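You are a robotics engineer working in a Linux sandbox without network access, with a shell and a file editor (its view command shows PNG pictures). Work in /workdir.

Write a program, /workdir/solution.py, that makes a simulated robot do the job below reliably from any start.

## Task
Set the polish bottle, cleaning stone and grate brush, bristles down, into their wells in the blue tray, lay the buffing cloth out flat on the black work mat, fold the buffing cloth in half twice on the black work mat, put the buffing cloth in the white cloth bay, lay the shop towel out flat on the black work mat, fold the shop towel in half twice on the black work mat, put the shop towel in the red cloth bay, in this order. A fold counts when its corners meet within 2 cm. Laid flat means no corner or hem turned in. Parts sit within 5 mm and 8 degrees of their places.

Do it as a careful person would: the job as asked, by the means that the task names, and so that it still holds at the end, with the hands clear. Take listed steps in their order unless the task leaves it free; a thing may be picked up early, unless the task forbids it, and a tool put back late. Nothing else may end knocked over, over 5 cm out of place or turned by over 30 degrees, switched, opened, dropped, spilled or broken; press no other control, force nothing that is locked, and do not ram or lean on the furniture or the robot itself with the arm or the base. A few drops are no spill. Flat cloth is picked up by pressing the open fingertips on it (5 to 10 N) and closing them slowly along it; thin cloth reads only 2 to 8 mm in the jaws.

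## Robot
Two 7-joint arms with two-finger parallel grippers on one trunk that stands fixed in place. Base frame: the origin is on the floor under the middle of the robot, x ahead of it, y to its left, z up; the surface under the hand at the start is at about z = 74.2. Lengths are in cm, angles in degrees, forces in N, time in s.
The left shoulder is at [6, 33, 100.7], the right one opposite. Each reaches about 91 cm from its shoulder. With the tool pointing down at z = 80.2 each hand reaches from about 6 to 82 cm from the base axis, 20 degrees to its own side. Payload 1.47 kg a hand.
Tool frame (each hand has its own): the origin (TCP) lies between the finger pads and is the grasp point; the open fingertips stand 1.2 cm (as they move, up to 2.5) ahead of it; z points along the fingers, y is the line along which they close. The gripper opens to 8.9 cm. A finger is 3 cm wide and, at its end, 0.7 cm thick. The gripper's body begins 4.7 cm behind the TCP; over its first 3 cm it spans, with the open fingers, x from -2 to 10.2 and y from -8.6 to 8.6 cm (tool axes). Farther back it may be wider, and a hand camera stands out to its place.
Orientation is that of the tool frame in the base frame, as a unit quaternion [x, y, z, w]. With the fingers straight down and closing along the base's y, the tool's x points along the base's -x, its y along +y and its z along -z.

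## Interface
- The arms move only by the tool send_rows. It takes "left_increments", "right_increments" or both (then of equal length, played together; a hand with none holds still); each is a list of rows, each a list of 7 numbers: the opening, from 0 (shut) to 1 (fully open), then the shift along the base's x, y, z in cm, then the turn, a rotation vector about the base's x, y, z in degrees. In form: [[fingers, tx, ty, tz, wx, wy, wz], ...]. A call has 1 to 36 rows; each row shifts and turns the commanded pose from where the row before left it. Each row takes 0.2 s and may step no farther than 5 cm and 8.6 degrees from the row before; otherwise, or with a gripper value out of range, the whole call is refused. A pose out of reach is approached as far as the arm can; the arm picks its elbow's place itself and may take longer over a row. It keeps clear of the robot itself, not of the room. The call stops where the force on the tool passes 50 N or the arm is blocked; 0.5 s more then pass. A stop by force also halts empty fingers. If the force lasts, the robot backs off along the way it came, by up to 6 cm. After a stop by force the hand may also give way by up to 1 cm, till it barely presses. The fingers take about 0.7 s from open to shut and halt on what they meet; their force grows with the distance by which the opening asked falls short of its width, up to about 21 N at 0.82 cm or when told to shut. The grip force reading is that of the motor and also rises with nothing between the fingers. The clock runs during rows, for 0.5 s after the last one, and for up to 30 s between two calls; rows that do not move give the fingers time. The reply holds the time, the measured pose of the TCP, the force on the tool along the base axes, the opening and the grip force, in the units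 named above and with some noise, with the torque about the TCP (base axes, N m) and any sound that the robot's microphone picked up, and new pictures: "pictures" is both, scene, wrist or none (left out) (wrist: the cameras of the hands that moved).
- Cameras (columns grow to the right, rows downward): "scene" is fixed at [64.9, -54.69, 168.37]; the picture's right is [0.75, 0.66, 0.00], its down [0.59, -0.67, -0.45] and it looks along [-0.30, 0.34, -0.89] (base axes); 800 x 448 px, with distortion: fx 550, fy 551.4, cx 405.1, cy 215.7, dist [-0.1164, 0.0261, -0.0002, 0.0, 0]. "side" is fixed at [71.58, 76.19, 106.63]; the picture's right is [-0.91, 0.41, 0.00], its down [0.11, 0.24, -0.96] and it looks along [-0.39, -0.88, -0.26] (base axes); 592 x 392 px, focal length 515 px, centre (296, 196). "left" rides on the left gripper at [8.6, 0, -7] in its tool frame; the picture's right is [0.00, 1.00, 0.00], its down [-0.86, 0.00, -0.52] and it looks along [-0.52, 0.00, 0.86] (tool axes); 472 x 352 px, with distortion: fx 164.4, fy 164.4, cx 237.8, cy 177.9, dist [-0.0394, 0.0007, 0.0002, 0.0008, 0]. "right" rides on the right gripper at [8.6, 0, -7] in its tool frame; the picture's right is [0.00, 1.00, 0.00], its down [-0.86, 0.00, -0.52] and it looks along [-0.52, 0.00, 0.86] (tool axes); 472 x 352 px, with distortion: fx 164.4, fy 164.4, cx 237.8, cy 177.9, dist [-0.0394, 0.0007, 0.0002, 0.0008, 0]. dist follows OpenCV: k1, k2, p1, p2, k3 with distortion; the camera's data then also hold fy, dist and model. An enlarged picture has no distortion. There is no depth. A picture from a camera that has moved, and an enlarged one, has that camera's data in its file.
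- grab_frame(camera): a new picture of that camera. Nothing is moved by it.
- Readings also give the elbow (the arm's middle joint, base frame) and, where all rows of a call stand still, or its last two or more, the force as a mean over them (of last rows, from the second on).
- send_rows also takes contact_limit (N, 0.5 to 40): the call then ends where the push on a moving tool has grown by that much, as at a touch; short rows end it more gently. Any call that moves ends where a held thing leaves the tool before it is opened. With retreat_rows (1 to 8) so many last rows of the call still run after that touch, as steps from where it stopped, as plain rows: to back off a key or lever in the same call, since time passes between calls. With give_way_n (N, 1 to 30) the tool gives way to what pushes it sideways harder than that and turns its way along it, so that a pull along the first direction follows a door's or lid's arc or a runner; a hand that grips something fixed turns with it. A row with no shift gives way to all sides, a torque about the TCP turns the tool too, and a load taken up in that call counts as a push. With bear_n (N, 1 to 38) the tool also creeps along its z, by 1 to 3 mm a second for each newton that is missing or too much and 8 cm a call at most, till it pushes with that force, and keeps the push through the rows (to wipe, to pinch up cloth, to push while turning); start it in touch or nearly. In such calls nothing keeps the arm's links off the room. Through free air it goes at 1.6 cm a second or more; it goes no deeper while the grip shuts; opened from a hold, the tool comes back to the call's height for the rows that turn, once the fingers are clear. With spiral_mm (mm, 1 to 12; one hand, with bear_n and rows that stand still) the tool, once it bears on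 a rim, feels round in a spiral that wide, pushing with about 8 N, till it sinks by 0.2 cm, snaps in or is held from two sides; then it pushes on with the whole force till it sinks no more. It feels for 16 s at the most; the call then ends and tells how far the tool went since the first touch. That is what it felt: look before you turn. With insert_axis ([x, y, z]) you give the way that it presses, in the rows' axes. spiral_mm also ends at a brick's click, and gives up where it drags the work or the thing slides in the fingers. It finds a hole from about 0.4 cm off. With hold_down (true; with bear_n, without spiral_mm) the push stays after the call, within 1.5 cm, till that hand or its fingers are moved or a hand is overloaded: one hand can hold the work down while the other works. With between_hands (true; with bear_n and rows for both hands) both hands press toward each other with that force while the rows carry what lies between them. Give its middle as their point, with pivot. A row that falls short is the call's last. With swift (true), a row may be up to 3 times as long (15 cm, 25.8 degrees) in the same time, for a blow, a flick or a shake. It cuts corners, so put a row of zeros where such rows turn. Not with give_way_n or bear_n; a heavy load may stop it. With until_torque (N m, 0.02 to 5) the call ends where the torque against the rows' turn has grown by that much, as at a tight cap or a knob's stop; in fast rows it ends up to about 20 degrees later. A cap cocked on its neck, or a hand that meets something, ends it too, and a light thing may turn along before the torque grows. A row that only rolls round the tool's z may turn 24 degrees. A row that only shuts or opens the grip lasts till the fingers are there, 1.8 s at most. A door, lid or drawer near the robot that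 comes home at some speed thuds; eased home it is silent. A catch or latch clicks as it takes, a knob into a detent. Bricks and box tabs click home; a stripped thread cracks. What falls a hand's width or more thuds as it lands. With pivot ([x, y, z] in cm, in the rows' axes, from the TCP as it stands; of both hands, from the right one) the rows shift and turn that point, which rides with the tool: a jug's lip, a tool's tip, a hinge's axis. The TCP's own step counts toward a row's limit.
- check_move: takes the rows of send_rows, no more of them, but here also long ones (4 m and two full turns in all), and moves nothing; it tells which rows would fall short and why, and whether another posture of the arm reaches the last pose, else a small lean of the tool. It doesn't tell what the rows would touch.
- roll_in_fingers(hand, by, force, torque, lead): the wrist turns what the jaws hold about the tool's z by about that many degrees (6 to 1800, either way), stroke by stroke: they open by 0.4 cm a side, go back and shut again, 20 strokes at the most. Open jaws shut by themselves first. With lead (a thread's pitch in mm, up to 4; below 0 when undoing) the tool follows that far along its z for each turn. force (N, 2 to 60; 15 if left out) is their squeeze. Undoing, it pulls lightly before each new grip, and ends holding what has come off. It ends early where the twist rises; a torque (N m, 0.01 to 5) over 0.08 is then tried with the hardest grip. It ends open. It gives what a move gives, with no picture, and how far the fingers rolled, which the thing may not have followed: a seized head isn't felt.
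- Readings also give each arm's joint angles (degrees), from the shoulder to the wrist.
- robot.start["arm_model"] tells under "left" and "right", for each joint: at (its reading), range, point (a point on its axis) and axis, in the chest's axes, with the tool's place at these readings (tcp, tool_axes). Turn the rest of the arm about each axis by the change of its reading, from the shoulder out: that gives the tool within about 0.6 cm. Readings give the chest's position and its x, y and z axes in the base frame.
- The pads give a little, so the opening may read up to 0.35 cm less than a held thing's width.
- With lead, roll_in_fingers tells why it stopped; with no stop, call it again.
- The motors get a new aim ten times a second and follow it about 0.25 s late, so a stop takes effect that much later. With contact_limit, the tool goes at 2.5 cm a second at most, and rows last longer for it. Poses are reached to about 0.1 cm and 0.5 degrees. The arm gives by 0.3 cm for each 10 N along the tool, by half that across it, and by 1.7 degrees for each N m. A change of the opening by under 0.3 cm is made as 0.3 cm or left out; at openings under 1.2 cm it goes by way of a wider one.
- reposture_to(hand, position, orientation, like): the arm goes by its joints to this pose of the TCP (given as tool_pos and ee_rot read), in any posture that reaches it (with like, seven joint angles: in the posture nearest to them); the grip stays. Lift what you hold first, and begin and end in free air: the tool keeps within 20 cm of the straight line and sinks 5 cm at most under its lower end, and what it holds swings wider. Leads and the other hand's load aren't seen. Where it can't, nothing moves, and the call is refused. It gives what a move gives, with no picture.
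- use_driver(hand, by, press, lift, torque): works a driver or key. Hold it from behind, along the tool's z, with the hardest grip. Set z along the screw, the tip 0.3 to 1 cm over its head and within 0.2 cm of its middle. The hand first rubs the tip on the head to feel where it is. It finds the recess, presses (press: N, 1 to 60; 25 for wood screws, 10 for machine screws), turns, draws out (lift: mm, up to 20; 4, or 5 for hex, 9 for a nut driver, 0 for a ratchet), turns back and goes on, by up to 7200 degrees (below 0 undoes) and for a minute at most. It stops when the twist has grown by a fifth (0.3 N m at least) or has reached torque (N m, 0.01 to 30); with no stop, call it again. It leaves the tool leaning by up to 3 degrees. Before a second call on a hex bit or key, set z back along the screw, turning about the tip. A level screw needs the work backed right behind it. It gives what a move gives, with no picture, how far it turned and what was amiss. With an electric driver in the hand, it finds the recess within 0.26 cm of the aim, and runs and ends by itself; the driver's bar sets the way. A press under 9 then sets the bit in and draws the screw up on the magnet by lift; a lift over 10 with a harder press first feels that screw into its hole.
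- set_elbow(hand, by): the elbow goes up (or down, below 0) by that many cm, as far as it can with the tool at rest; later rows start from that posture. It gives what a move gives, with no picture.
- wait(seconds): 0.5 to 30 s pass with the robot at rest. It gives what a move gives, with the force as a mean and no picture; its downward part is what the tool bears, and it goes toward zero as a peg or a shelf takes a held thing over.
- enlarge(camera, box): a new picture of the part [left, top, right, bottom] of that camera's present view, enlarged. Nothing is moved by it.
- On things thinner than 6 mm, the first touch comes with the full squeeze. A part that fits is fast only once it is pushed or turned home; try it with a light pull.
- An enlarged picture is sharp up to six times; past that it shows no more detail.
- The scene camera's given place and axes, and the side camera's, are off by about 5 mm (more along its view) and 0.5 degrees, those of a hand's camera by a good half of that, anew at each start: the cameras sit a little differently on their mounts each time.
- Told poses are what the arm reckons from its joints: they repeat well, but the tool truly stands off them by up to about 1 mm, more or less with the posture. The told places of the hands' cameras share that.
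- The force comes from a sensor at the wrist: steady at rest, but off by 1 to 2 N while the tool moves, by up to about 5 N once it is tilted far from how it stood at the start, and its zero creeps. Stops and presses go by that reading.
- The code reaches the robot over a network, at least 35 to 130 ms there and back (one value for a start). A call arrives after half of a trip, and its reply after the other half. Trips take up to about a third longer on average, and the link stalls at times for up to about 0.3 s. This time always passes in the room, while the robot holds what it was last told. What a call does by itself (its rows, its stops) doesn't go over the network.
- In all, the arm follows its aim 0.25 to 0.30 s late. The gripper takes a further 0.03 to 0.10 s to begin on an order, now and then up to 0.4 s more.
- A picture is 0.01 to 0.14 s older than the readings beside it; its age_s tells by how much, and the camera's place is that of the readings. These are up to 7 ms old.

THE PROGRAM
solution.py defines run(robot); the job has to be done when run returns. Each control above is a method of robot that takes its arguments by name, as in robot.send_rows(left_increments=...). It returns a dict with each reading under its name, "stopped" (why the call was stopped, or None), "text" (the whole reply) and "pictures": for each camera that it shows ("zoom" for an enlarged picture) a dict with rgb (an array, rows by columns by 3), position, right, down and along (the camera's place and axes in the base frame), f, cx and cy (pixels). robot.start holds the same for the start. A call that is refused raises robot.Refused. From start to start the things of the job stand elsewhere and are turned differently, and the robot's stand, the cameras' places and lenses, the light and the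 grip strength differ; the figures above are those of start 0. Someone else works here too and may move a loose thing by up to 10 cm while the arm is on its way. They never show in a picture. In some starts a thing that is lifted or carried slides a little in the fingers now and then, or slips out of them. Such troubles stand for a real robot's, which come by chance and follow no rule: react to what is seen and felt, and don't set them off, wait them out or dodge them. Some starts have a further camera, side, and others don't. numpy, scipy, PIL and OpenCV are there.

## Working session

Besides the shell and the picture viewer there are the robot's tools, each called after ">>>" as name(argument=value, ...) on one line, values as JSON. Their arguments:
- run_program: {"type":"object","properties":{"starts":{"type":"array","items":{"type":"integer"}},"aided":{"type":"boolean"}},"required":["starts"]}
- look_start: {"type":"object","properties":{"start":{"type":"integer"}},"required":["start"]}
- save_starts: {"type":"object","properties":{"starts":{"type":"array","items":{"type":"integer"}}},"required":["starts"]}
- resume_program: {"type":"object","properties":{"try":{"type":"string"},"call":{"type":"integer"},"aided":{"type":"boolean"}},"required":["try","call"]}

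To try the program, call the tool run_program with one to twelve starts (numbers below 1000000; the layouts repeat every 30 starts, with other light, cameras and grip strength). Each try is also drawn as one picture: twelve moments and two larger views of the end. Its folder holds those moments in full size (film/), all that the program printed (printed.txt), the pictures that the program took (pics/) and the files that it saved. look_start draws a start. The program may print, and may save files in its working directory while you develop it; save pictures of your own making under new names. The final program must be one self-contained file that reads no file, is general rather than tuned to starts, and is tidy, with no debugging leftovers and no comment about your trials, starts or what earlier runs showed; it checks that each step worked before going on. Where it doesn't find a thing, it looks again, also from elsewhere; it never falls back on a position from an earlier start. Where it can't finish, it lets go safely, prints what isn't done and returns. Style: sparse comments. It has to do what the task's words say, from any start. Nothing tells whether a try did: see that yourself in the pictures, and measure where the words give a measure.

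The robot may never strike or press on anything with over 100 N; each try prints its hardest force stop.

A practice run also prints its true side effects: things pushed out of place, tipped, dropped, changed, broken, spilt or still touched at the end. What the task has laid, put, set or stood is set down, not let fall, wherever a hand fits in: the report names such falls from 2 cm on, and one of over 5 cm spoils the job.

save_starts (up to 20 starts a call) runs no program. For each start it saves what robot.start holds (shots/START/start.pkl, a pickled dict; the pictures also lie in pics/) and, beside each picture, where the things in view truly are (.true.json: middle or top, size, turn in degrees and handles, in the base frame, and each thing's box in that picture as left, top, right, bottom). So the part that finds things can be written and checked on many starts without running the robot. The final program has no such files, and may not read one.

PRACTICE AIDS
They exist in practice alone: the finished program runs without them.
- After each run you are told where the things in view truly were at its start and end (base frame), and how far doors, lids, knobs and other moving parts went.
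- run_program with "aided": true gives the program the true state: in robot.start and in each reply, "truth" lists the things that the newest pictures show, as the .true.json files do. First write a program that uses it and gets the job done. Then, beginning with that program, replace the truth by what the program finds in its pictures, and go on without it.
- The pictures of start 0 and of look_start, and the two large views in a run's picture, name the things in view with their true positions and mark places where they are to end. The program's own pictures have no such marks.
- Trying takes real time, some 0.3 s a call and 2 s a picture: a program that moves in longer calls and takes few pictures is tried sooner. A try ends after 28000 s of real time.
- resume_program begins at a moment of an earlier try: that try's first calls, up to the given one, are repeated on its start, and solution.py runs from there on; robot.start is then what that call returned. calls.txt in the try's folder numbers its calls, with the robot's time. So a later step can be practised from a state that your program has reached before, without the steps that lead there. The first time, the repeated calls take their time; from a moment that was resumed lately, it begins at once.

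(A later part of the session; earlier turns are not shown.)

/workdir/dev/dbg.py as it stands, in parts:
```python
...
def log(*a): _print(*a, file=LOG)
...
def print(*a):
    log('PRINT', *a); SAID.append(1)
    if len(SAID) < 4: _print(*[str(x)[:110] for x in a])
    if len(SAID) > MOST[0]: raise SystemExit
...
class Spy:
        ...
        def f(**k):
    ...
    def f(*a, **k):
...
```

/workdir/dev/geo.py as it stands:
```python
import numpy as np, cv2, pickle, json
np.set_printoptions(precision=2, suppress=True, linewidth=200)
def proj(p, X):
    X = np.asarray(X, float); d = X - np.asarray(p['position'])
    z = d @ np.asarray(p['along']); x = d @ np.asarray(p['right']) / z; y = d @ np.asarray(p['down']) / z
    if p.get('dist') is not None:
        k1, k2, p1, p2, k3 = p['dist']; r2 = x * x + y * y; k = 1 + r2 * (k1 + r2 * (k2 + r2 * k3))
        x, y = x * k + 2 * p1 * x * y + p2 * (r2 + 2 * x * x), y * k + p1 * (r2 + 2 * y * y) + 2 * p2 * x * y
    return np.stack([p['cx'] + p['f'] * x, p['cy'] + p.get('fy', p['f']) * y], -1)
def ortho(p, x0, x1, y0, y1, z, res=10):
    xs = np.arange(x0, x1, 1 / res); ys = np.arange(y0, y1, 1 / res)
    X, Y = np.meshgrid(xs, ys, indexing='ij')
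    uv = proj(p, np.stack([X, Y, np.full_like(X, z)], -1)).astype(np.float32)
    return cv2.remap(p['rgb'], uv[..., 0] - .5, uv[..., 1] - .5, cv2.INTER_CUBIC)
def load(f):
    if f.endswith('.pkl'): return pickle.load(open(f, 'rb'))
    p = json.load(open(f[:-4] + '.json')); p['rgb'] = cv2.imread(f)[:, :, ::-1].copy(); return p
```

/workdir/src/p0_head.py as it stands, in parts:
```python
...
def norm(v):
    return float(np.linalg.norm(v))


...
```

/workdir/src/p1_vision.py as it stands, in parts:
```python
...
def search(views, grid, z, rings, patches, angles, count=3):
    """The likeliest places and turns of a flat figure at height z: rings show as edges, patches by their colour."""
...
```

```bash
cd /workdir; diff <(sed -n '/def first_fold/,/def shows/p' dev/p6_099.py) <(sed -n '/def first_fold/,/def shows/p' src/p6_cloth.py) | cut -c1-220; grep -h "RESULT variant" runs/099_start{0,9,18,19,25}/log.txt; for s in 18; do awk '/pack \(shop/{p=1} p' runs/099_start$s/log.txt | awk '/^second_fold/{q++} q>=2' | grep -E "true|RESULT|send" | head -42 | sed -e 's/ey [-0-9]* j7 [-0-9]* J\[[^]]*\]//g' -e 's/ d \[.*//' | cut -c1-190; done
```

```text
10c10
<         goal = sheet.corners[[NEAR_LEFT, NEAR_RIGHT]].mean(0) - out * .3 - leftward(out) * TUNE['delta']
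---
>         goal = sheet.corners[[NEAR_LEFT, NEAR_RIGHT]].mean(0) - out * .3
36c36
<         bites, leans = {'left': max(TUNE['left'], self.cloth.bite), 'right': self.cloth.bite}, {'left': -14, 'right': 12}
---
>         bites, leans = {'left': BITE, 'right': self.cloth.bite}, {'left': -14, 'right': 12}
40c40
<         if not .25 < self.opening('right') < .8:
---
>         if not (.2 if bites['right'] < BITE else .25) < self.opening('right') < .7:
56,57c56,57
<             line, short = goal + across * (inset + .4 + apart * (h == 'left')), BITE - bites[h]
<             paths[h] = [dict(to=vec(line - ahead * (s + short * (s - CLOTH / 2) / 12), z), yaw=bearing(across) + 180 * (h == 'left'),
---
>             line, short = goal + across * (inset + .4 - (BITE - bites['right']) / 2 + apart * (h == 'left')), BITE - bites[h]
>             paths[h] = [dict(to=vec(line - ahead * (s + short * (s - CLOTH / 2) / 18), z), yaw=bearing(across) + 180 * (h == 'left'),
65,67c65,68
<         low = MAT + finger_reach(0) + .8
<         self.go('right', *[dict(to=vec(goal + across * INSET - ahead * s, low + up), width=0, rows=rows)
<                            for s, up, rows in ((6, 4, 1), (6, .2, 3), (5, 0, 2), (1.5, 0, 6), (.8, .8, 2), (.8, 4, 1))], may_empty=True)
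---
>         if bites['right'] == BITE:
>             low = MAT + finger_reach(0) + .8
>             self.go('right', *[dict(to=vec(goal + across * INSET - ahead * s, low + up), width=0, rows=rows)
>                                for s, up, rows in ((6, 4, 1), (6, .2, 3), (5, 0, 2), (1.5, 0, 6), (.8, .8, 2), (.8, 4, 1))], may_empty=True)
RESULT variant {'delta': 0.4, 'under': 1.6, 'twist': 0, 'left': 3.4}
RESULT variant {'delta': 0, 'under': 0, 'twist': 34, 'left': 2.7}
RESULT variant {'delta': 0, 'under': 1.6, 'twist': 0, 'left': 2.7}
RESULT variant {'delta': 0, 'under': 1.6, 'twist': 34, 'left': 3.4}
RESULT variant {'delta': 0.4, 'under': 0.8, 'twist': 0, 'left': 2.7}
   #336 t564.5 send  r [ 39.06 -14.78  86.04] F[0.0, 0.5, -0.4] op 3.99 gf 0.1  
   #338 t565.8 send  r [ 39.02 -14.47  77.43] F[0.2, 1.1, 0.4] op 3.99 gf 0.0  
   #339 t566.9 send  r [ 38.97 -14.5   76.86] F[0.2, 0.1, 0.6] op 3.99 gf 0.1  
   #340 t569.9 send {'bear_n': 6} r [ 38.98 -13.18  76.88] F[-0.1, -2.8, 5.2] op 0.73 gf 4.2  
   #341 t570.9 send  r [ 38.86 -13.09  77.01] F[0.5, -0.5, 0.8] op 0.59 gf 1.8  
   #342 t571.9 send  r [ 38.85 -13.09  77.04] F[0.4, 0.3, 2.5] op 0.28 gf 27.7  
      true [[35.4,12.6,74.3],[38.1,-13.0,75.5],[37.2,-13.0,75.4],[34.7,11.7,75.4]]
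RESULT   hook right op 0.28 2.34 gf 27.7
   #344 t573.2 send  r [ 38.21 -13.07  77.22] F[0.8, 0.8, 2.1] op 0.28 gf 27.8  
   #345 t575.9 send  l [ 49.37 -14.82  86.03] F[-0.6, -0.4, -0.1] op 2.34 gf 0.1  
      true [[35.4,12.6,74.3],[37.9,-13.2,75.5],[37.0,-13.2,75.3],[34.4,11.3,75.3]]
   #348 t579.4 send  l [ 49.32 -14.5   77.48] F[-0.7, -0.3, 0.1] op 3.95 gf 0.1  
   #349 t580.6 send  l [ 49.17 -14.45  76.76] F[-0.6, -0.3, -0.1] op 3.99 gf 0.0  
   #350 t583.6 send {'bear_n': 6} l [ 49.06 -13.36  76.86] F[-0.9, -4.2, 5.3] op 0.91 gf 8.6  
   #351 t584.6 send  l [ 49.08 -13.18  76.9 ] F[-0.9, -3.1, 3.1] op 0.88 gf 8.0  
   #352 t590.1 send  l [ 49.08 -13.18  76.9 ] F[-1.1, -3.0, 3.3] op 0.88 gf 8.1  
   #353 t591.5 send  l [ 49.09 -13.21  76.9 ] F[-0.8, -0.8, 0.7] op 1.23 gf 0.0  
   #354 t597.1 send  l [ 49.02 -13.22  77.05] F[-1.9, 0.3, 2.8] op 0.66 gf 12.6  
RESULT   hook left op 0.28 0.66 gf 27.7
   #355 t598.7 send  l [ 49.64 -11.89  79.57] F[-0.9, -0.5, 0.0] op 0.21 gf 27.7  r [ 38.26 -12.11  80.2 ] F[0.7, 0.6, 0.3] op 0.28 gf 28.0  
      true [[35.6,12.6,74.3],[37.9,-12.2,78.5],[37.0,-12.2,78.3],[34.6,11.3,75.4]]
RESULT   behind 0.0 16
   #357 t602.7 send  l [48.44 11.63 78.32] F[-1.1, -0.5, 0.3] op 0.21 gf 27.7  r [37.15 11.24 78.31] F[0.6, 0.5, 0.2] op 0.28 gf 27.8  
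   #358 t606.7 send  l [48.31 15.16 81.98] F[-0.5, -0.2, -0.1] op 2.34 gf 0.0  r [37.03 14.74 82.01] F[0.1, 0.4, 0.1] op 2.42 gf 0.1  
   #359 t607.7 send  l [53.03 15.23 86.03] F[-0.8, -0.2, -0.4] op 2.34 gf 0.1  r [32.96 14.59 85.99] F[0.5, 0.3, -0.1] op 2.42 gf 0.0  
   #360 t609.8 send  l [41.99 38.04 97.99] F[-0.6, 0.1, -0.2] op 2.34 gf 0.2  
   #362 t617.7 send  r [36.88 11.89 81.47] F[0.5, 0.4, -0.2] op 0.0 gf 20.1  
   #363 t621.1 send  l [42.29 17.58 94.01] F[-0.3, -0.1, -0.1] op 2.34 gf 0.1  r [42.27 -6.44 94.04] F[0.2, 0.7, 0.2] op 0.0 gf 19.7  
      true [[35.6,12.6,74.3],[36.0,11.9,74.8],[36.0,14.7,74.3],[34.4,11.3,75.1]]
RESULT green fold2 #365 c0 [35.6,12.6,74.3] rel [[0.4,-0.7,0.5],[0.4,2.1,0.0],[-1.2,-1.3,0.8]] max 3.8 xy 3.8
RESULT   seen area 203 sides [16.2 13.8 13.6 16.4] gaps [1.2 0.8 1.  1.1] corners [[34.2,-1.6],[50.2,0.4],[48.2,14.0],[34.6,14.8]]
   #366 t624.2 send  l [42.07 38.03 98.01] F[-0.6, 0.0, 0.0] op 2.34 gf 0.1  
   #367 t625.4 send  r [36.88  2.   92.01] F[0.4, 0.2, 0.0] op 0.0 gf 19.6  
RESULT   corners gap 4.0 shift [3.6,0.2] err c0 [0.5,0.1] c1 [-1.9,0.2] c2 [-2.6,-0.2]
   #370 t628.6 send  r [40.24  9.15 89.95] F[0.2, 0.3, 0.0] op 0.0 gf 20.6  
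   #371 t630.6 send  r [40.18  9.18 77.3 ] F[0.3, 0.6, 0.6] op 0.0 gf 20.0  
   #372 t633.2 send {'bear_n': 3} r [36.68  9.73 77.08] F[2.1, 0.1, 3.7] op 0.0 gf 20.2  
   #373 t634.4 send  r [36.54  9.67 79.84] F[0.8, 0.5, -0.2] op 0.0 gf 20.7  
   #374 t635.7 send  r [40.28  9.21 90.06] F[0.4, 0.7, 0.0] op 0.0 gf 19.9  
      true [[35.6,12.6,74.3],[32.2,11.5,74.2],[33.3,15.1,74.3],[33.4,11.5,74.3]]
RESULT green square #375 c0 [35.6,12.6,74.3] rel [[-3.4,-1.1,-0.1],[-2.3,2.5,0.0],[-2.2,-1.1,0.0]] max 3.8 xy 3.8
   #376 t638.7 send  r [36.95  2.01 91.93] F[0.1, 0.7, 0.1] op 0.0 gf 20.1  
```

```bash
cd /workdir; awk '/pack \(shop/{p=1} p' runs/102_start4/log.txt | awk '/^second_fold/{q++} q>=1' | grep -E "true|RESULT|look right|zoom|bear|PRINT" | head -48 | sed -e 's/ey [-0-9]* j7 [-0-9]* J\[[^]]*\]//g' -e 's/ d \[.*//' | cut -c1-150; ls runs/102_start4/pics | wc -l; cat dev/pk.py
```

```text
   #298 look right
   #301 t537.0 send {'bear_n': 6} r [ 36.4  -21.94  76.77] F[-5.8, -5.7, 18.1] op 0.53 gf 0.6  
   #304 zoom right
      true [[34.2,4.6,74.3],[34.8,-22.1,74.3],[35.0,-21.6,75.5],[34.4,4.4,75.4]]
RESULT   hook right op 0.21 2.34 gf 28.0
      true [[34.2,4.6,74.3],[34.6,-22.4,74.3],[34.9,-21.8,75.6],[34.1,3.9,75.4]]
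   #311 t551.8 send {'bear_n': 6} l [ 46.61 -21.4   76.9 ] F[0.7, -3.9, 5.6] op 0.73 gf 1.1  
RESULT   hook left op 0.21 0.32 gf 27.7
   #315 look right
      true [[34.2,4.6,74.3],[35.8,-23.0,74.8],[34.9,-20.8,78.6],[34.1,3.9,75.4]]
RESULT   behind 9.199999809265137 16
PRINT shop towel: a layer has stayed on the mat
      true [[34.2,4.6,74.3],[35.8,-23.0,74.8],[36.1,-22.6,76.2],[34.1,3.9,75.4]]
   #323 look right
RESULT green fold1 #323 [0.3,0.4,1.4] [-0.1,-0.7,1.1] max 1.5
RESULT   seen area 380 sides [13.2 27.9 14.2 28.7] gaps [0.7 0.6 0.5 0.7] corners [[35.3,-24.0],[48.5,-23.6],[47.8,4.3],[33.6,4.7]]
   #325 look right
   #328 t586.9 send {'bear_n': 6} r [ 36.28 -22.15  76.77] F[-1.6, -3.5, 8.0] op 0.66 gf 0.1  
   #331 zoom right
      true [[34.2,4.6,74.3],[35.9,-22.4,74.3],[35.6,-22.0,75.7],[34.1,3.9,75.4]]
RESULT   hook right op 0.21 1.75 gf 23.5
      true [[34.2,4.6,74.3],[35.7,-22.8,74.7],[35.3,-22.2,76.1],[34.1,3.8,75.4]]
   #338 t601.1 send {'bear_n': 6} l [ 46.76 -20.77  76.86] F[0.3, -3.6, 5.1] op 0.8 gf 3.1  
RESULT   hook left op 0.17 0.32 gf 22.9
   #342 look right
      true [[34.2,4.6,74.3],[37.2,-22.6,74.6],[35.3,-21.2,79.0],[34.1,3.8,75.4]]
RESULT   behind 1.100000023841858 16
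      true [[34.2,4.6,74.3],[44.1,-6.3,75.9],[34.9,4.2,74.7],[33.9,4.1,75.1]]
   #350 look right
RESULT green fold2 #350 c0 [34.2,4.6,74.3] rel [[9.9,-10.9,1.6],[0.7,-0.4,0.4],[-0.3,-0.5,0.8]] max 14.8 xy 14.7
RESULT   seen area 197 sides [14.8 13.7 14.2 14.8] gaps [0.8 0.9 0.4 0.6] corners [[33.6,-10.2],[48.4,-9.3],[48.0,4.4],[33.7,4.6]]
   #353 look right
   #354 zoom right
   #356 look right
   #358 look right
   #360 look right
   #364 t651.8 send {'bear_n': 3, 'hold_down': True} l [38.58  1.08 77.35] F[0.5, 0.7, 0.3] op 0.0 gf 20.6  
RESULT   hook closed op 0.45 0.0 gf 27.9
   #368 look right
      true [[34.2,4.6,74.3],[44.0,-6.7,76.6],[34.8,3.3,74.9],[34.2,4.5,75.2]]
RESULT green scooped #368 c0 [34.2,4.6,74.3] rel [[9.8,-11.3,2.3],[0.6,-1.3,0.6],[0.0,-0.1,0.9]] max 15.1 xy 15.0
   #375 look right
      true [[60.4,-50.5,87.2],[56.9,-41.8,101.8],[58.2,-50.1,90.3],[58.2,-49.4,87.6]]
RESULT green over #375 c0 [60.4,-50.5,87.2] rel [[-3.5,8.7,14.6],[-2.2,0.4,3.1],[-2.2,1.1,0.4]] max 17.4 xy 9.4
   #379 look right
      true [[68.3,-52.2,75.5],[54.0,-41.2,74.5],[65.5,-51.0,74.5],[68.1,-51.5,74.5]]
RESULT green bay #379 c0 [68.3,-52.2,75.5] rel [[-14.3,11.0,-1.0],[-2.8,1.2,-1.0],[-0.2,0.7,-1.0]] max 18.1 xy 18.0
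RESULT   seen area 226 sides [16.9 14.7 15.7 14.6] gaps [1.1 0.2 0.2 0.7] corners [[51.7,-51.5],[68.6,-52.3],[68.4,-37.6],[52.8,-36.9]]
212
import sys; sys.path.insert(0,'/workdir/dev')
from geo import *
# usage: pk.py cols width files...
cols, w = int(sys.argv[1]), int(sys.argv[2]); ims = []
for f in sys.argv[3:]:
    im = load(f)['rgb'][:, :, ::-1]; im = cv2.resize(im, (w, int(im.shape[0] * w / im.shape[1])), interpolation=cv2.INTER_CUBIC if w > im.shape[1] else cv2.INTER_AREA)
    cv2.putText(im, '/'.join(f.split('/')[-2:])[4:-4], (4, 14), 0, .5, (0, 255, 255), 1); ims.append(im)
h = max(i.shape[0] for i in ims); ims = [np.vstack([i, np.zeros((h - i.shape[0], w, 3), np.uint8)]) for i in ims]
ims += [np.zeros((h, w, 3), np.uint8)] * (-len(ims) % cols)
cv2.imwrite('/workdir/view/m.png', np.vstack([np.hstack(ims[i:i + cols]) for i in range(0, len(ims), cols)]))
```

```bash
cd /workdir; for d in 102_start4 102_start21 102_start8 102_start14; do grep -B2 "RESULT   behind" runs/$d/log.txt | grep -E "look|behind" | tr '\n' ' '; echo $d; done; python3 dev/pk.py 2 472 runs/102_start4/v315.pkl runs/102_start4/v342.pkl $(grep -B2 "RESULT   behind" runs/102_start21/log.txt | grep look | awk '{printf "runs/102_start21/v%s.pkl ", substr($1,2)}')
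```

```text
   #144 look right RESULT   behind 0.0 16    #315 look right RESULT   behind 9.199999809265137 16    #342 look right RESULT   behind 1.100000023841858 16 102_start4
   #201 look right RESULT   behind 0.0 16    #362 look right RESULT   behind 0.0 16 102_start21
   #146 look right RESULT   behind 0.0 16    #358 look right RESULT   behind 11.5 16    #384 look right RESULT   behind 9.699999809265137 16    #411 look right RESULT   behind 4.0 16    #441 look right RESULT   behind 0.0 16 102_start8
   #180 look right RESULT   behind 0.0 16 102_start14
```

View /workdir/view/m.png

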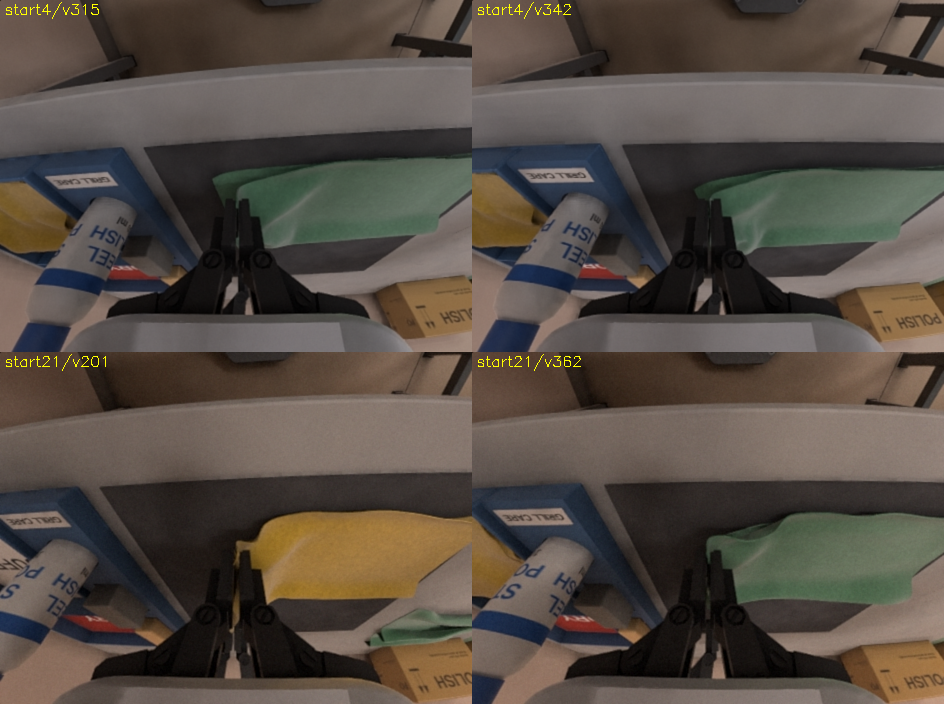

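```bash
cd /workdir; cat > dev/ol.py <<'E'
import sys, glob, re, ast, numpy as np
np.set_printoptions(precision=1, suppress=True)
rows = {'yellow': [], 'green': []}
for run in ('096', '097', '098', '099', '102'):
  for d in sorted(glob.glob(f'/workdir/runs/{run}_*')):
    L = open(d + '/log.txt').read().split('\n'); flat = None; first = 0
    for i, l in enumerate(L):
        w = l.split()
        if l.startswith('RESULT') and len(w) > 3 and w[2] == 'flat': flat = np.array(ast.literal_eval(L[i + 1].split('corners ')[1])); first = 1; tf = np.array(ast.literal_eval(w[-1]))
        if l.startswith('RESULT') and len(w) > 3 and w[2] == 'fold1' and first:
            first = 0; c = np.array(ast.literal_eval(L[i + 1].split('corners ')[1])); r, lf = ast.literal_eval(w[4]), ast.literal_eval(w[5])
            acr = (flat[3] - flat[0]) / np.linalg.norm(flat[3] - flat[0]); far = np.array([acr[1], -acr[0]])
            rows[w[1]].append([(c[1] - flat[0]) @ far, (c[2] - flat[3]) @ far, (c[0] - flat[0]) @ far, (c[3] - flat[3]) @ far, (c[0] - flat[0]) @ acr, (c[3] - flat[3]) @ acr, *r[:2], *lf[:2]])
for k, R in rows.items():
    R = np.array(R); print(k, len(R), 'mean', R.mean(0), 'sd', R.std(0).round(2))
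    for a, b in ((0, 6), (1, 8)): print(' corr', np.corrcoef(R[:, a], R[:, b])[0, 1].round(2), np.polyfit(R[:, a], R[:, b], 1))
    for r in R:
        if np.abs(r[6:]).max() > 1.05 or np.abs(r[:6] - R.mean(0)[:6]).max() > .9: print('  ', r[:2], r[2:4], r[4:6], 'true R', r[6:8], 'L', r[8:])
E
python3 dev/ol.py
```

```text
Traceback (most recent call last):
  File "/workdir/dev/ol.py", line 9, in <module>
    if l.startswith('RESULT') and len(w) > 3 and w[2] == 'flat': flat = np.array(ast.literal_eval(L[i + 1].split('corners ')[1])); first = 1; tf = np.array(ast.literal_eval(w[-1]))
                                                                                                  ~~~~~~~~~~~~~~~~~~~~~~~~~~^^^
IndexError: list index out of range
```

```bash
cd /workdir; sed -i "s/for run in ('096', '097', '098', '099', '102')/for run in ('098', '099', '102')/" dev/ol.py; python3 dev/ol.py
```

```text
yellow 35 mean [13.7 13.7 -0.3 -0.1 -0.1  0.2 -0.3  0.3  0.5 -0. ] sd [0.4 0.3 0.5 0.2 0.1 0.2 0.4 0.4 0.3 0.3]
 corr 0.73 [  0.7 -10.6]
 corr 0.67 [  0.8 -10.8]
   [13.8 14.1] [-0.3 -0. ] [-0.   0.5] true R [-0.6  0.9] L [1.2 0.4]
   [11.8 13.8] [-2.7  0.2] [0.5 1.1] true R [-2.6  1.8] L [0.9 1.3]
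green 26 mean [13.8 13.4 -0.6 -0.4  0.1  0.2 -0.3  0.2  0.2  0.3] sd [0.3 0.8 0.4 0.3 0.2 0.2 0.7 0.4 0.8 0.3]
 corr 0.13 [ 0.3 -4.8]
 corr 0.26 [ 0.3 -3.5]
   [14.3 14.1] [0.3 0. ] [0.2 0.2] true R [ 0.8 -0.1] L [1.1 0.1]
   [14.2 11.6] [-0.7 -1.4] [-0.   0.3] true R [-0.7  0. ] L [-0.9  0.2]
   [14.1 12. ] [-0.6 -0.7] [0.1 0. ] true R [-0.2 -0.1] L [-0.1  0.2]
   [13.6 13.7] [-0.3  0. ] [-0.3  0.1] true R [ 2.2 -0.6] L [3.9 0.2]
   [14.1 12.4] [-0.6 -0.5] [ 0.2 -0.1] true R [-0.3  0.1] L [-0.1  0.2]
   [14.4 11.6] [-0.1 -0.6] [0.1 0.3] true R [-0.2  0.5] L [-0.1  0.5]
   [13.7 13.7] [-1.  -0.4] [0.3 0.4] true R [-1.1  0.7] L [-0.1  0.4]
   [13.7 12.8] [-0.7 -0.1] [0.1 0.8] true R [-1.1  1. ] L [0.2 0.8]
   [13.3 13.8] [-1.7 -0.3] [0.4 0.7] true R [-1.4  1.1] L [0.  0.8]
   [14.2 12.3] [-0.6 -0.7] [-0.1  0.5] true R [-0.5  0.1] L [-0.2  0.6]
   [13.6 13.8] [-1.2 -0.5] [ 0.4 -0. ] true R [-1.1  0.2] L [-0.1  0.1]
```

```bash
cd /workdir; cat > dev/by.py <<'E'
import sys, glob, re, ast, numpy as np
np.set_printoptions(precision=1, suppress=True, sign=' ')
for run in sys.argv[2].split(','):
  for d in sorted(glob.glob(f'/workdir/runs/{run}_*'), key=lambda d: int(d.split('start')[1])):
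    L = open(d + '/log.txt').read().split('\n'); v = ''
    for i, l in enumerate(L):
        w = l.split()
        if l.startswith('RESULT variant'): v = ','.join(str(x) for x in ast.literal_eval(l[15:]).values())
        if l.startswith('RESULT') and len(w) > 3 and w[1] == sys.argv[1] and w[2] in ('fold2', 'bay', 'square'):
            rel = np.array(ast.literal_eval(w[7])); s = 1 if w[1] == 'green' else -1
            if w[2] == 'fold2': print(run, d.split('start')[1], v, 'fold2', *np.c_[-rel[:, 0], rel[:, 1]], w[9]); continue
            if 'corners [[' not in L[i + 1]: continue
            c = np.array(ast.literal_eval(L[i + 1].split('corners ')[1])); c0 = np.array(ast.literal_eval(w[5]))
            if abs(c0[1] - c[:, 1].mean()) > 12: continue
            hs = np.sign(c0[1] - c[:, 1].mean()); f = lambda p: np.c_[hs * p[:, 1], s * p[:, 0]]
            o = f(c - c0[:2]); o = o[np.argsort(-o @ (1, 1.5))]
            print('      ', w[2][:3], *np.c_[f(rel), rel[:, 2]], w[9], '| outline', *o, 'area', L[i + 1].split()[3])
E
python3 dev/by.py yellow 102; python3 dev/by.py green 098,102
```

```text
102 4 -1,3.4 fold2 [-1.5 -0.4] [-0.8  0.8] [-0.3 -0.5] 2.0
       bay [-1.8 -2.   0. ] [-2.1  0.4  0. ] [-0.5 -0.3  0. ] 2.7 | outline [-0.1  0.4] [-14.2   3.7] [ -3.3 -14.4] [-17.1 -11.2] area 203
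       squ [ 0.4 -1.8 -0.4] [ 0.1  0.5 -0.4] [ 0.  -0.3 -0.1] 2.3 | outline [ 0.4  0.5] [-13.5   2.6] [ -0.8 -13.9] [-15.1 -11.8] area 194
102 8 -1,3.4 fold2 [ 0.9 -1. ] [ 0.3  0.3] [-0.2 -0.7] 2.1
       bay [-1.5 -2.   0. ] [-1.8 -0.5  0. ] [-0.7 -0.6  0. ] 2.5 | outline [-0.2  0.3] [-14.4   1.2] [ -0.6 -14.6] [-14.6 -13.8] area 196
       squ [ 0.5 -2.3 -0.3] [ 0.2 -0.8 -0.3] [ 1.1 -0.9 -0.3] 2.4 | outline [ 0.9 -0.1] [-12.3   0.6] [  1.8 -14.9] [-12.6 -14.4] area 189
102 14 -1,3.4 fold2 [ 0.3 -0.6] [ 0.3  0.5] [ 0.3 -0.7] 1.8
       bay [-2.6 -2.  -0.1] [-1.6  1.7  0. ] [-0.1 -1.2  0. ] 3.8 | outline [ 0.   1.4] [-13.8   2.5] [ -1.5 -14.4] [-15.7 -13.1] area 205
       squ [ 0.1 -2.  -0.3] [ 0.8  1.7 -0.3] [ 1.9 -1.  -0.3] 3.8 | outline [ 1.5  2.2] [-11.6   1.5] [  1.4 -14.2] [-13.2 -13.5] area 202
102 21 -1,3.4 fold2 [ 0.2 -0.5] [ 1.1 -0.3] [-0.1 -0.2] 1.5
       bay [-2.6 -1.8  0. ] [-2.  -0.2  0. ] [-0.6 -0.   0. ] 3.2 | outline [-0.1 -0. ] [-14.3   2.1] [ -1.  -14.4] [-15.3 -14. ] area 202
       squ [-0.5 -2.2  0. ] [-0.7 -0.7  0. ] [-0.1 -0.6  0. ] 2.3 | outline [-0.1 -0.3] [-13.6   0.5] [  0.7 -14.5] [-13.5 -14.6] area 192
098 2 0,6.5 fold2 [ 0.2 -0.1] [ 0.3  0.7] [ 0.2  0.1] 0.9
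       bay [-1.1 -1.9  0.6] [-2.2  0.2  0.4] [-1.6  0.5  0.3] 2.5 | outline [-0.2  0.6] [-14.8  -0.5] [  1.3 -14.3] [-13.4 -15.6] area 199
098 5 1.1,6.5 fold2 [ 0.2 -0.1] [ 0.4  0.7] [ 0.2  0. ] 0.9
       bay [ 0.  -2.2  0.7] [-0.7 -0.3  0.5] [-0.2 -0.2  0.5] 2.3 | outline [-0.3 -0.1] [-14.   -0.6] [  1.2 -14.7] [-13.4 -15.1] area 194
098 6 0,5.4 fold2 [-12.9 -11. ] [-0.7  2.1] [ 1.3 -1.3] 18.0
       bay [-3.5 -7.7  0.4] [-0.5  1.3  0.4] [ 1.1 -1.8  1.1] 9.5 | outline [ 1.3  2. ] [-12.8   1.5] [  1.2 -15.9] [-14.5 -13.4] area 219
098 7 1.1,5.4 fold2 [-0.1 -0.3] [ 0.5  0.4] [ 0.2 -0.2] 1.0
       bay [-2.4 -0.5  0.7] [-2.3  0.9  0.4] [-1.7  0.8  0.5] 2.5 | outline [-0.1  0.9] [-16.    0.6] [ -0.5 -13.6] [-14.5 -13.6] area 197
098 11 0,4.4 fold2 [ 0.2  0. ] [-0.4  2.3] [ 0.6 -0.4] 2.9
       bay [ 0.1 -2.1  0.4] [-1.1  1.2  1. ] [ 0.3 -1.   0.4] 3.6 | outline [-0.1  3.1] [-12.8   0.4] [  1.5 -14.7] [-12.2 -14.6] area 195
098 12 1.1,4.4 fold2 [ -9.7 -12.1] [ 0.3 -0.4] [-0.4  0.4] 15.7
       bay [-2.9 -2.6 -1.3] [-9.   2.  -2.9] [-10.5  -9.2  -2.9] 14.3 | outline [ 1.7  1. ] [-14.1   7.4] [-17.5  -4.1] [ -4.2 -15.5] area 208
098 15 0,6.5 fold2 [-0.1 -0.4] [-0.3  1.1] [ 0.3 -0.4] 1.6
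       bay [-1.4 -2.2  0.6] [-2.1  0.1  0.3] [-1.  -0.2  1. ] 2.7 | outline [-0.2  0.2] [-14.7  -0.5] [  0.6 -15.1] [-14.1 -15.4] area 202
098 18 1.1,5.4 fold2 [-10.1 -11. ] [-0.6 -0.4] [ 0.8 -1.8] 15.1
       bay [-10.3 -12.4   3.1] [-0.6  0.6  0. ] [ 1.1 -1.8  0.1] 16.5 | outline [ 0.7  1.8] [-11.7   1.5] [  2.4 -15.2] [-13.2 -13.8] area 207
098 20 0,4.4 fold2 [ 0.1 -0.2] [-0.3  1.7] [ 0.4 -0.3] 2.1
       bay [-0.7 -2.3  0.5] [-1.6  0.3  0.6] [ 0.7 -0.4  0.4] 2.8 | outline [ 0.9  0. ] [-13.6   2.9] [ -1.4 -15.3] [-15.8 -11.8] area 208
098 21 1.1,4.4 fold2 [-0.2  1.6] [ 0.4  2.5] [ 1.7 -0.4] 3.2
       bay [-0.1  0.6  0.7] [-0.2  2.4  0. ] [ 0.9 -0.6  0.8] 3.3 | outline [ 1.   2.8] [-13.    4.7] [ -0.1 -13.5] [-15.7 -10.3] area 220
102 4 -1,3.4 fold2 [ -9.9 -10.9] [-0.7 -0.4] [ 0.3 -0.5] 14.8
       bay [-11.  -14.3  -1. ] [-1.2 -2.8 -1. ] [-0.7 -0.2 -1. ] 18.1 | outline [ 0.1  0.3] [-14.6   0.1] [ -0.7 -16.6] [-15.3 -15.5] area 226
       squ [ -8.8 -14.2  -0.2] [ 1.1 -2.7 -0.1] [ 0.5 -0.1 -0.2] 16.9 | outline [ 0.7  0. ] [-14.2  -0.1] [  2.1 -16.3] [-13.1 -16.4] area 225
102 8 -1,3.4 fold2 [-6.3 -5.6] [-0.9  4.8] [ 1.9 -3.4] 11.8
       bay [-1.6 -0.2 -0.8] [-2.2  2.9  1.1] [ 0.6 -2.5 -0.8] 6.4 | outline [-0.6  4.8] [-15.   2.] [  1.1 -14.4] [-14.4 -13.4] area 232
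       squ [-0.3 -0.5 -0.3] [-3.2  2.7  0.6] [ 1.2 -2.2 -0.6] 6.7 | outline [ 0.5  2.2] [-13.3   3.9] [  2.  -14.4] [-14.  -14.4] area 225
102 21 -1,3.4 fold2 [ 0.7 -0.3] [ 1.   0.4] [ 0.4  0.1] 1.1
       bay [ 0.5 -4.8  0. ] [ 0.6 -2.6  0.3] [-0.7  0.2  0. ] 5.1 | outline [ 0.9  0.2] [-13.4   2.1] [ -0.6 -16.2] [-16.2 -12.7] area 222
       squ [ 3.  -4.3 -0.3] [ 2.8 -2.1  0.3] [ 0.7  0.3 -0.4] 5.3 | outline [ 3.3 -0.3] [-12.7   1.6] [  1.6 -15.7] [-14.5 -13.2] area 226
```

```bash
cd /workdir; cat > dev/sp.py <<'E'
import sys, glob, re, ast, numpy as np
np.set_printoptions(precision=1, suppress=True, sign=' ')
for run in sys.argv[1].split(','):
  for d in sorted(glob.glob(f'/workdir/runs/{run}_*'), key=lambda d: int(d.split('start')[1])):
    out, last, S = [], '', None
    for l in open(d + '/log.txt'):
        if l.startswith('STATE') and S is None: S = ast.literal_eval(l.split(' ', 2)[2]); m = np.array(S['mat'][0][:2]); out.append(f'{m}')
        if l.startswith('pack ('): out.append('\n     ' + l[6:10])
        for k in ('spread', 'iron', 'fetch', 'first_fold'):
            if l.startswith(k + ' ('):
                if last in ('spread', 'iron'):
                    c = np.array(ast.literal_eval(re.search(r'corners (\[\[.*?\]\])', l)[1])) - m; e = c[3] - c[0]
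                    out.append(f'<R{c[0, 1]:.1f} L{max(c[2, 1], c[3, 1]):.1f} x{c[:, 0].mean():.1f} a{np.degrees(np.arctan2(-e[0], e[1])):.0f}>' * (k != 'iron' or last == 'iron'))
                out.append(k[:3] if k != 'first_fold' else 'FOLD'); last = k
        if l.startswith('pack ('): last = ''
    print(run, d.split('start')[1], ' '.join(x for x in out if x)[:600])
E
python3 dev/sp.py 099,102
```

```text
099 0 [ 40.6 -11.2] 
     buff spr iro <R-11.8 L15.7 x1.4 a-1> FOLD 
     shop fet spr iro <R-12.5 L15.4 x1.3 a3> FOLD
099 3 [55.6 -1.1] 
     buff fet fet spr iro <R-11.6 L15.9 x-1.1 a-1> FOLD 
     shop fet fet fet fet spr iro <R-14.2 L14.9 x-0.1 a3> FOLD
099 6 [ 40.6 -11.1] 
     buff spr iro <R-11.6 L16.2 x1.3 a-1> FOLD 
     shop fet spr iro <R-13.4 L14.7 x0.9 a-0> FOLD
099 9 [ 45.5   3.9] 
     buff spr iro <R-11.5 L16.0 x1.4 a-1> FOLD 
     shop fet fet fet spr iro <R-14.1 L14.1 x1.5 a2> iro <R-14.2 L14.2 x1.0 a2> spr iro <R-12.3 L16.0 x1.1 a-1> FOLD
099 10 [50.6 -1.2] 
     buff spr iro <R-11.6 L15.8 x-1.3 a-0> FOLD 
     shop fet fet spr iro <R-13.5 L14.5 x-1.6 a0> FOLD
099 12 [50.7 -1.1] 
     buff spr iro <R-11.5 L16.2 x-1.1 a-1> FOLD 
     shop fet fet fet spr iro <R-14.5 L15.1 x0.2 a5> iro <R-14.5 L15.1 x-0.3 a4> spr <R-12.5 L15.9 x-1.1 a-0> FOLD
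099 16 [40.6 -1.1] 
     buff spr iro <R-11.8 L16.1 x1.1 a-0> FOLD 
     shop fet fet fet spr iro <R-13.1 L15.1 x1.1 a-0> FOLD
099 17 [ 50.6 -11.1] 
     buff spr iro <R-10.8 L16.7 x-1.8 a-1> FOLD 
     shop fet spr iro <R-11.4 L16.7 x-2.7 a-2> iro <R-11.4 L16.7 x-3.3 a-2> spr iro <R-12.0 L16.2 x-1.7 a1> iro <R-12.1 L16.3 x-2.4 a1> spr iro <R-11.9 L16.3 x-1.7 a0> iro <R-11.9 L16.3 x-2.0 a0> spr <R-10.4 L17.7 x-2.2 a-3> spr <R-10.2 L17.8 x-2.1 a-3> spr <R-10.7 L17.4 x-2.0 a-2> spr <R-10.5 L17.6 x-2.0 a-3> spr <R-10.5 L17.6 x-2.2 a-3> spr <R-10.5 L17.6 x-2.0 a-3> spr <R-10.4 L17.7 x-2.1 a-3> spr <R-10.2 L18.0 x-1.9 a-3> spr <R-10.5 L17.6 x-2.1 a-2> spr <R-10.2 L17.8 x-2.1 a-3> spr <R-10.3 L17.7 x-2.1 a-3> spr <R-10.2 L17.8 x-2
099 18 [50.5 -1. ] 
     buff spr iro <R-11.5 L16.2 x-1.3 a-1> FOLD 
     shop fet fet fet spr iro <R-14.5 L14.9 x-0.3 a4> FOLD
099 19 [40.4 -6.2] 
     buff spr iro <R-11.6 L16.1 x1.1 a-0> FOLD 
     shop fet spr iro <R-13.1 L15.0 x0.8 a1> FOLD
099 25 [55.5 -1.1] 
     buff fet fet spr iro <R-11.7 L16.1 x-1.1 a-1> FOLD 
     shop fet fet fet spr <R-15.4 L13.4 x-0.4 a6> spr <R-13.7 L15.0 x1.8 a3> spr iro <R-12.1 L16.3 x-1.6 a-2> iro <R-12.1 L16.5 x-2.3 a-2> iro <R-11.9 L16.5 x-2.8 a-2> iro <R-11.9 L16.6 x-3.5 a-2> iro <R-11.8 L16.7 x-4.0 a-2> spr <R-12.3 L16.0 x-1.0 a-1> FOLD
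099 26 [40.6 -1.1] 
     buff spr iro <R-11.5 L16.0 x1.2 a-1> FOLD 
     shop fet spr iro <R-12.8 L15.3 x1.2 a1> FOLD
102 1 [40.7 -1.2] 
     buff spr iro <R-10.6 L16.9 x1.1 a-0> FOLD
102 2 [ 45.6   3.9] 
     buff fet spr <R-9.8 L17.7 x2.6 a-3> spr <R-9.4 L18.1 x2.4 a-4> spr <R-9.4 L18.3 x2.0 a-3> spr <R-9.8 L17.8 x2.4 a-3> spr iro <R-11.3 L16.6 x2.3 a1> iro <R-11.4 L16.6 x1.8 a1> spr <R-9.4 L18.4 x2.1 a-5> spr <R-9.2 L18.3 x2.2 a-6> spr <R-9.2 L18.6 x2.9 a-6> spr <R-8.1 L19.6 x2.9 a-7> spr <R-8.1 L19.6 x2.8 a-8> spr <R-7.6 L19.8 x3.0 a-10> spr <R-7.9 L19.7 x2.9 a-8> spr <R-7.9 L19.7 x2.9 a-8> spr <R-8.2 L19.5 x2.9 a-7> spr <R-8.9 L18.9 x4.0 a-6> spr <R-7.0 L20.4 x2.7 a-8> spr <R-7.1 L20.6 x5.1 a-9> spr <R-7.2 L20.4 x6.8 a-9> spr <R-5.6 L21.5 x6.2 a-15> spr <R-5.5 L21.6 x6.8 a-1
102 4 [ 50.6 -11.3] 
     buff spr iro <R-10.5 L16.9 x-1.6 a-1> FOLD 
     shop fet spr <R-12.7 L15.3 x-0.9 a1> spr iro <R-12.1 L16.1 x-2.0 a1> FOLD
102 5 [40.6 -6.3] 
     buff spr iro <R-10.7 L17.1 x1.1 a-1> FOLD
102 7 [ 50.6 -11.1] 
     buff spr iro <R-10.5 L17.1 x-1.7 a-1> FOLD
102 8 [ 45.6 -11.1] 
     buff spr iro <R-10.3 L17.3 x1.6 a-1> FOLD 
     shop fet spr <R-12.0 L15.5 x1.9 a3> spr iro <R-11.5 L16.7 x0.9 a-0> FOLD
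102 11 [55.7 -1.1] 
     buff fet fet spr iro <R-10.4 L17.2 x-1.1 a-1> FOLD
102 13 [ 50.7 -11.2] 
     buff spr iro <R-10.4 L17.2 x-1.7 a-1> FOLD
102 14 [50.7 -6.2] 
     buff spr iro <R-10.4 L17.2 x-0.9 a-1> FOLD 
     shop fet fet spr iro <R-12.4 L15.8 x-1.4 a1> FOLD
102 15 [45.6 -1.2] 
     buff spr iro <R-10.4 L17.2 x1.4 a-1> FOLD
102 20 [ 40.5 -11.1] 
     buff spr iro <R-10.7 L17.1 x1.3 a-1> FOLD
102 21 [50.7 -1.1] 
     buff spr iro <R-10.1 L17.4 x-1.1 a-0> spr iro <R-10.8 L16.9 x-1.3 a0> FOLD 
     shop fet fet fet fet spr iro <R-11.8 L16.1 x-1.3 a1> FOLD
```

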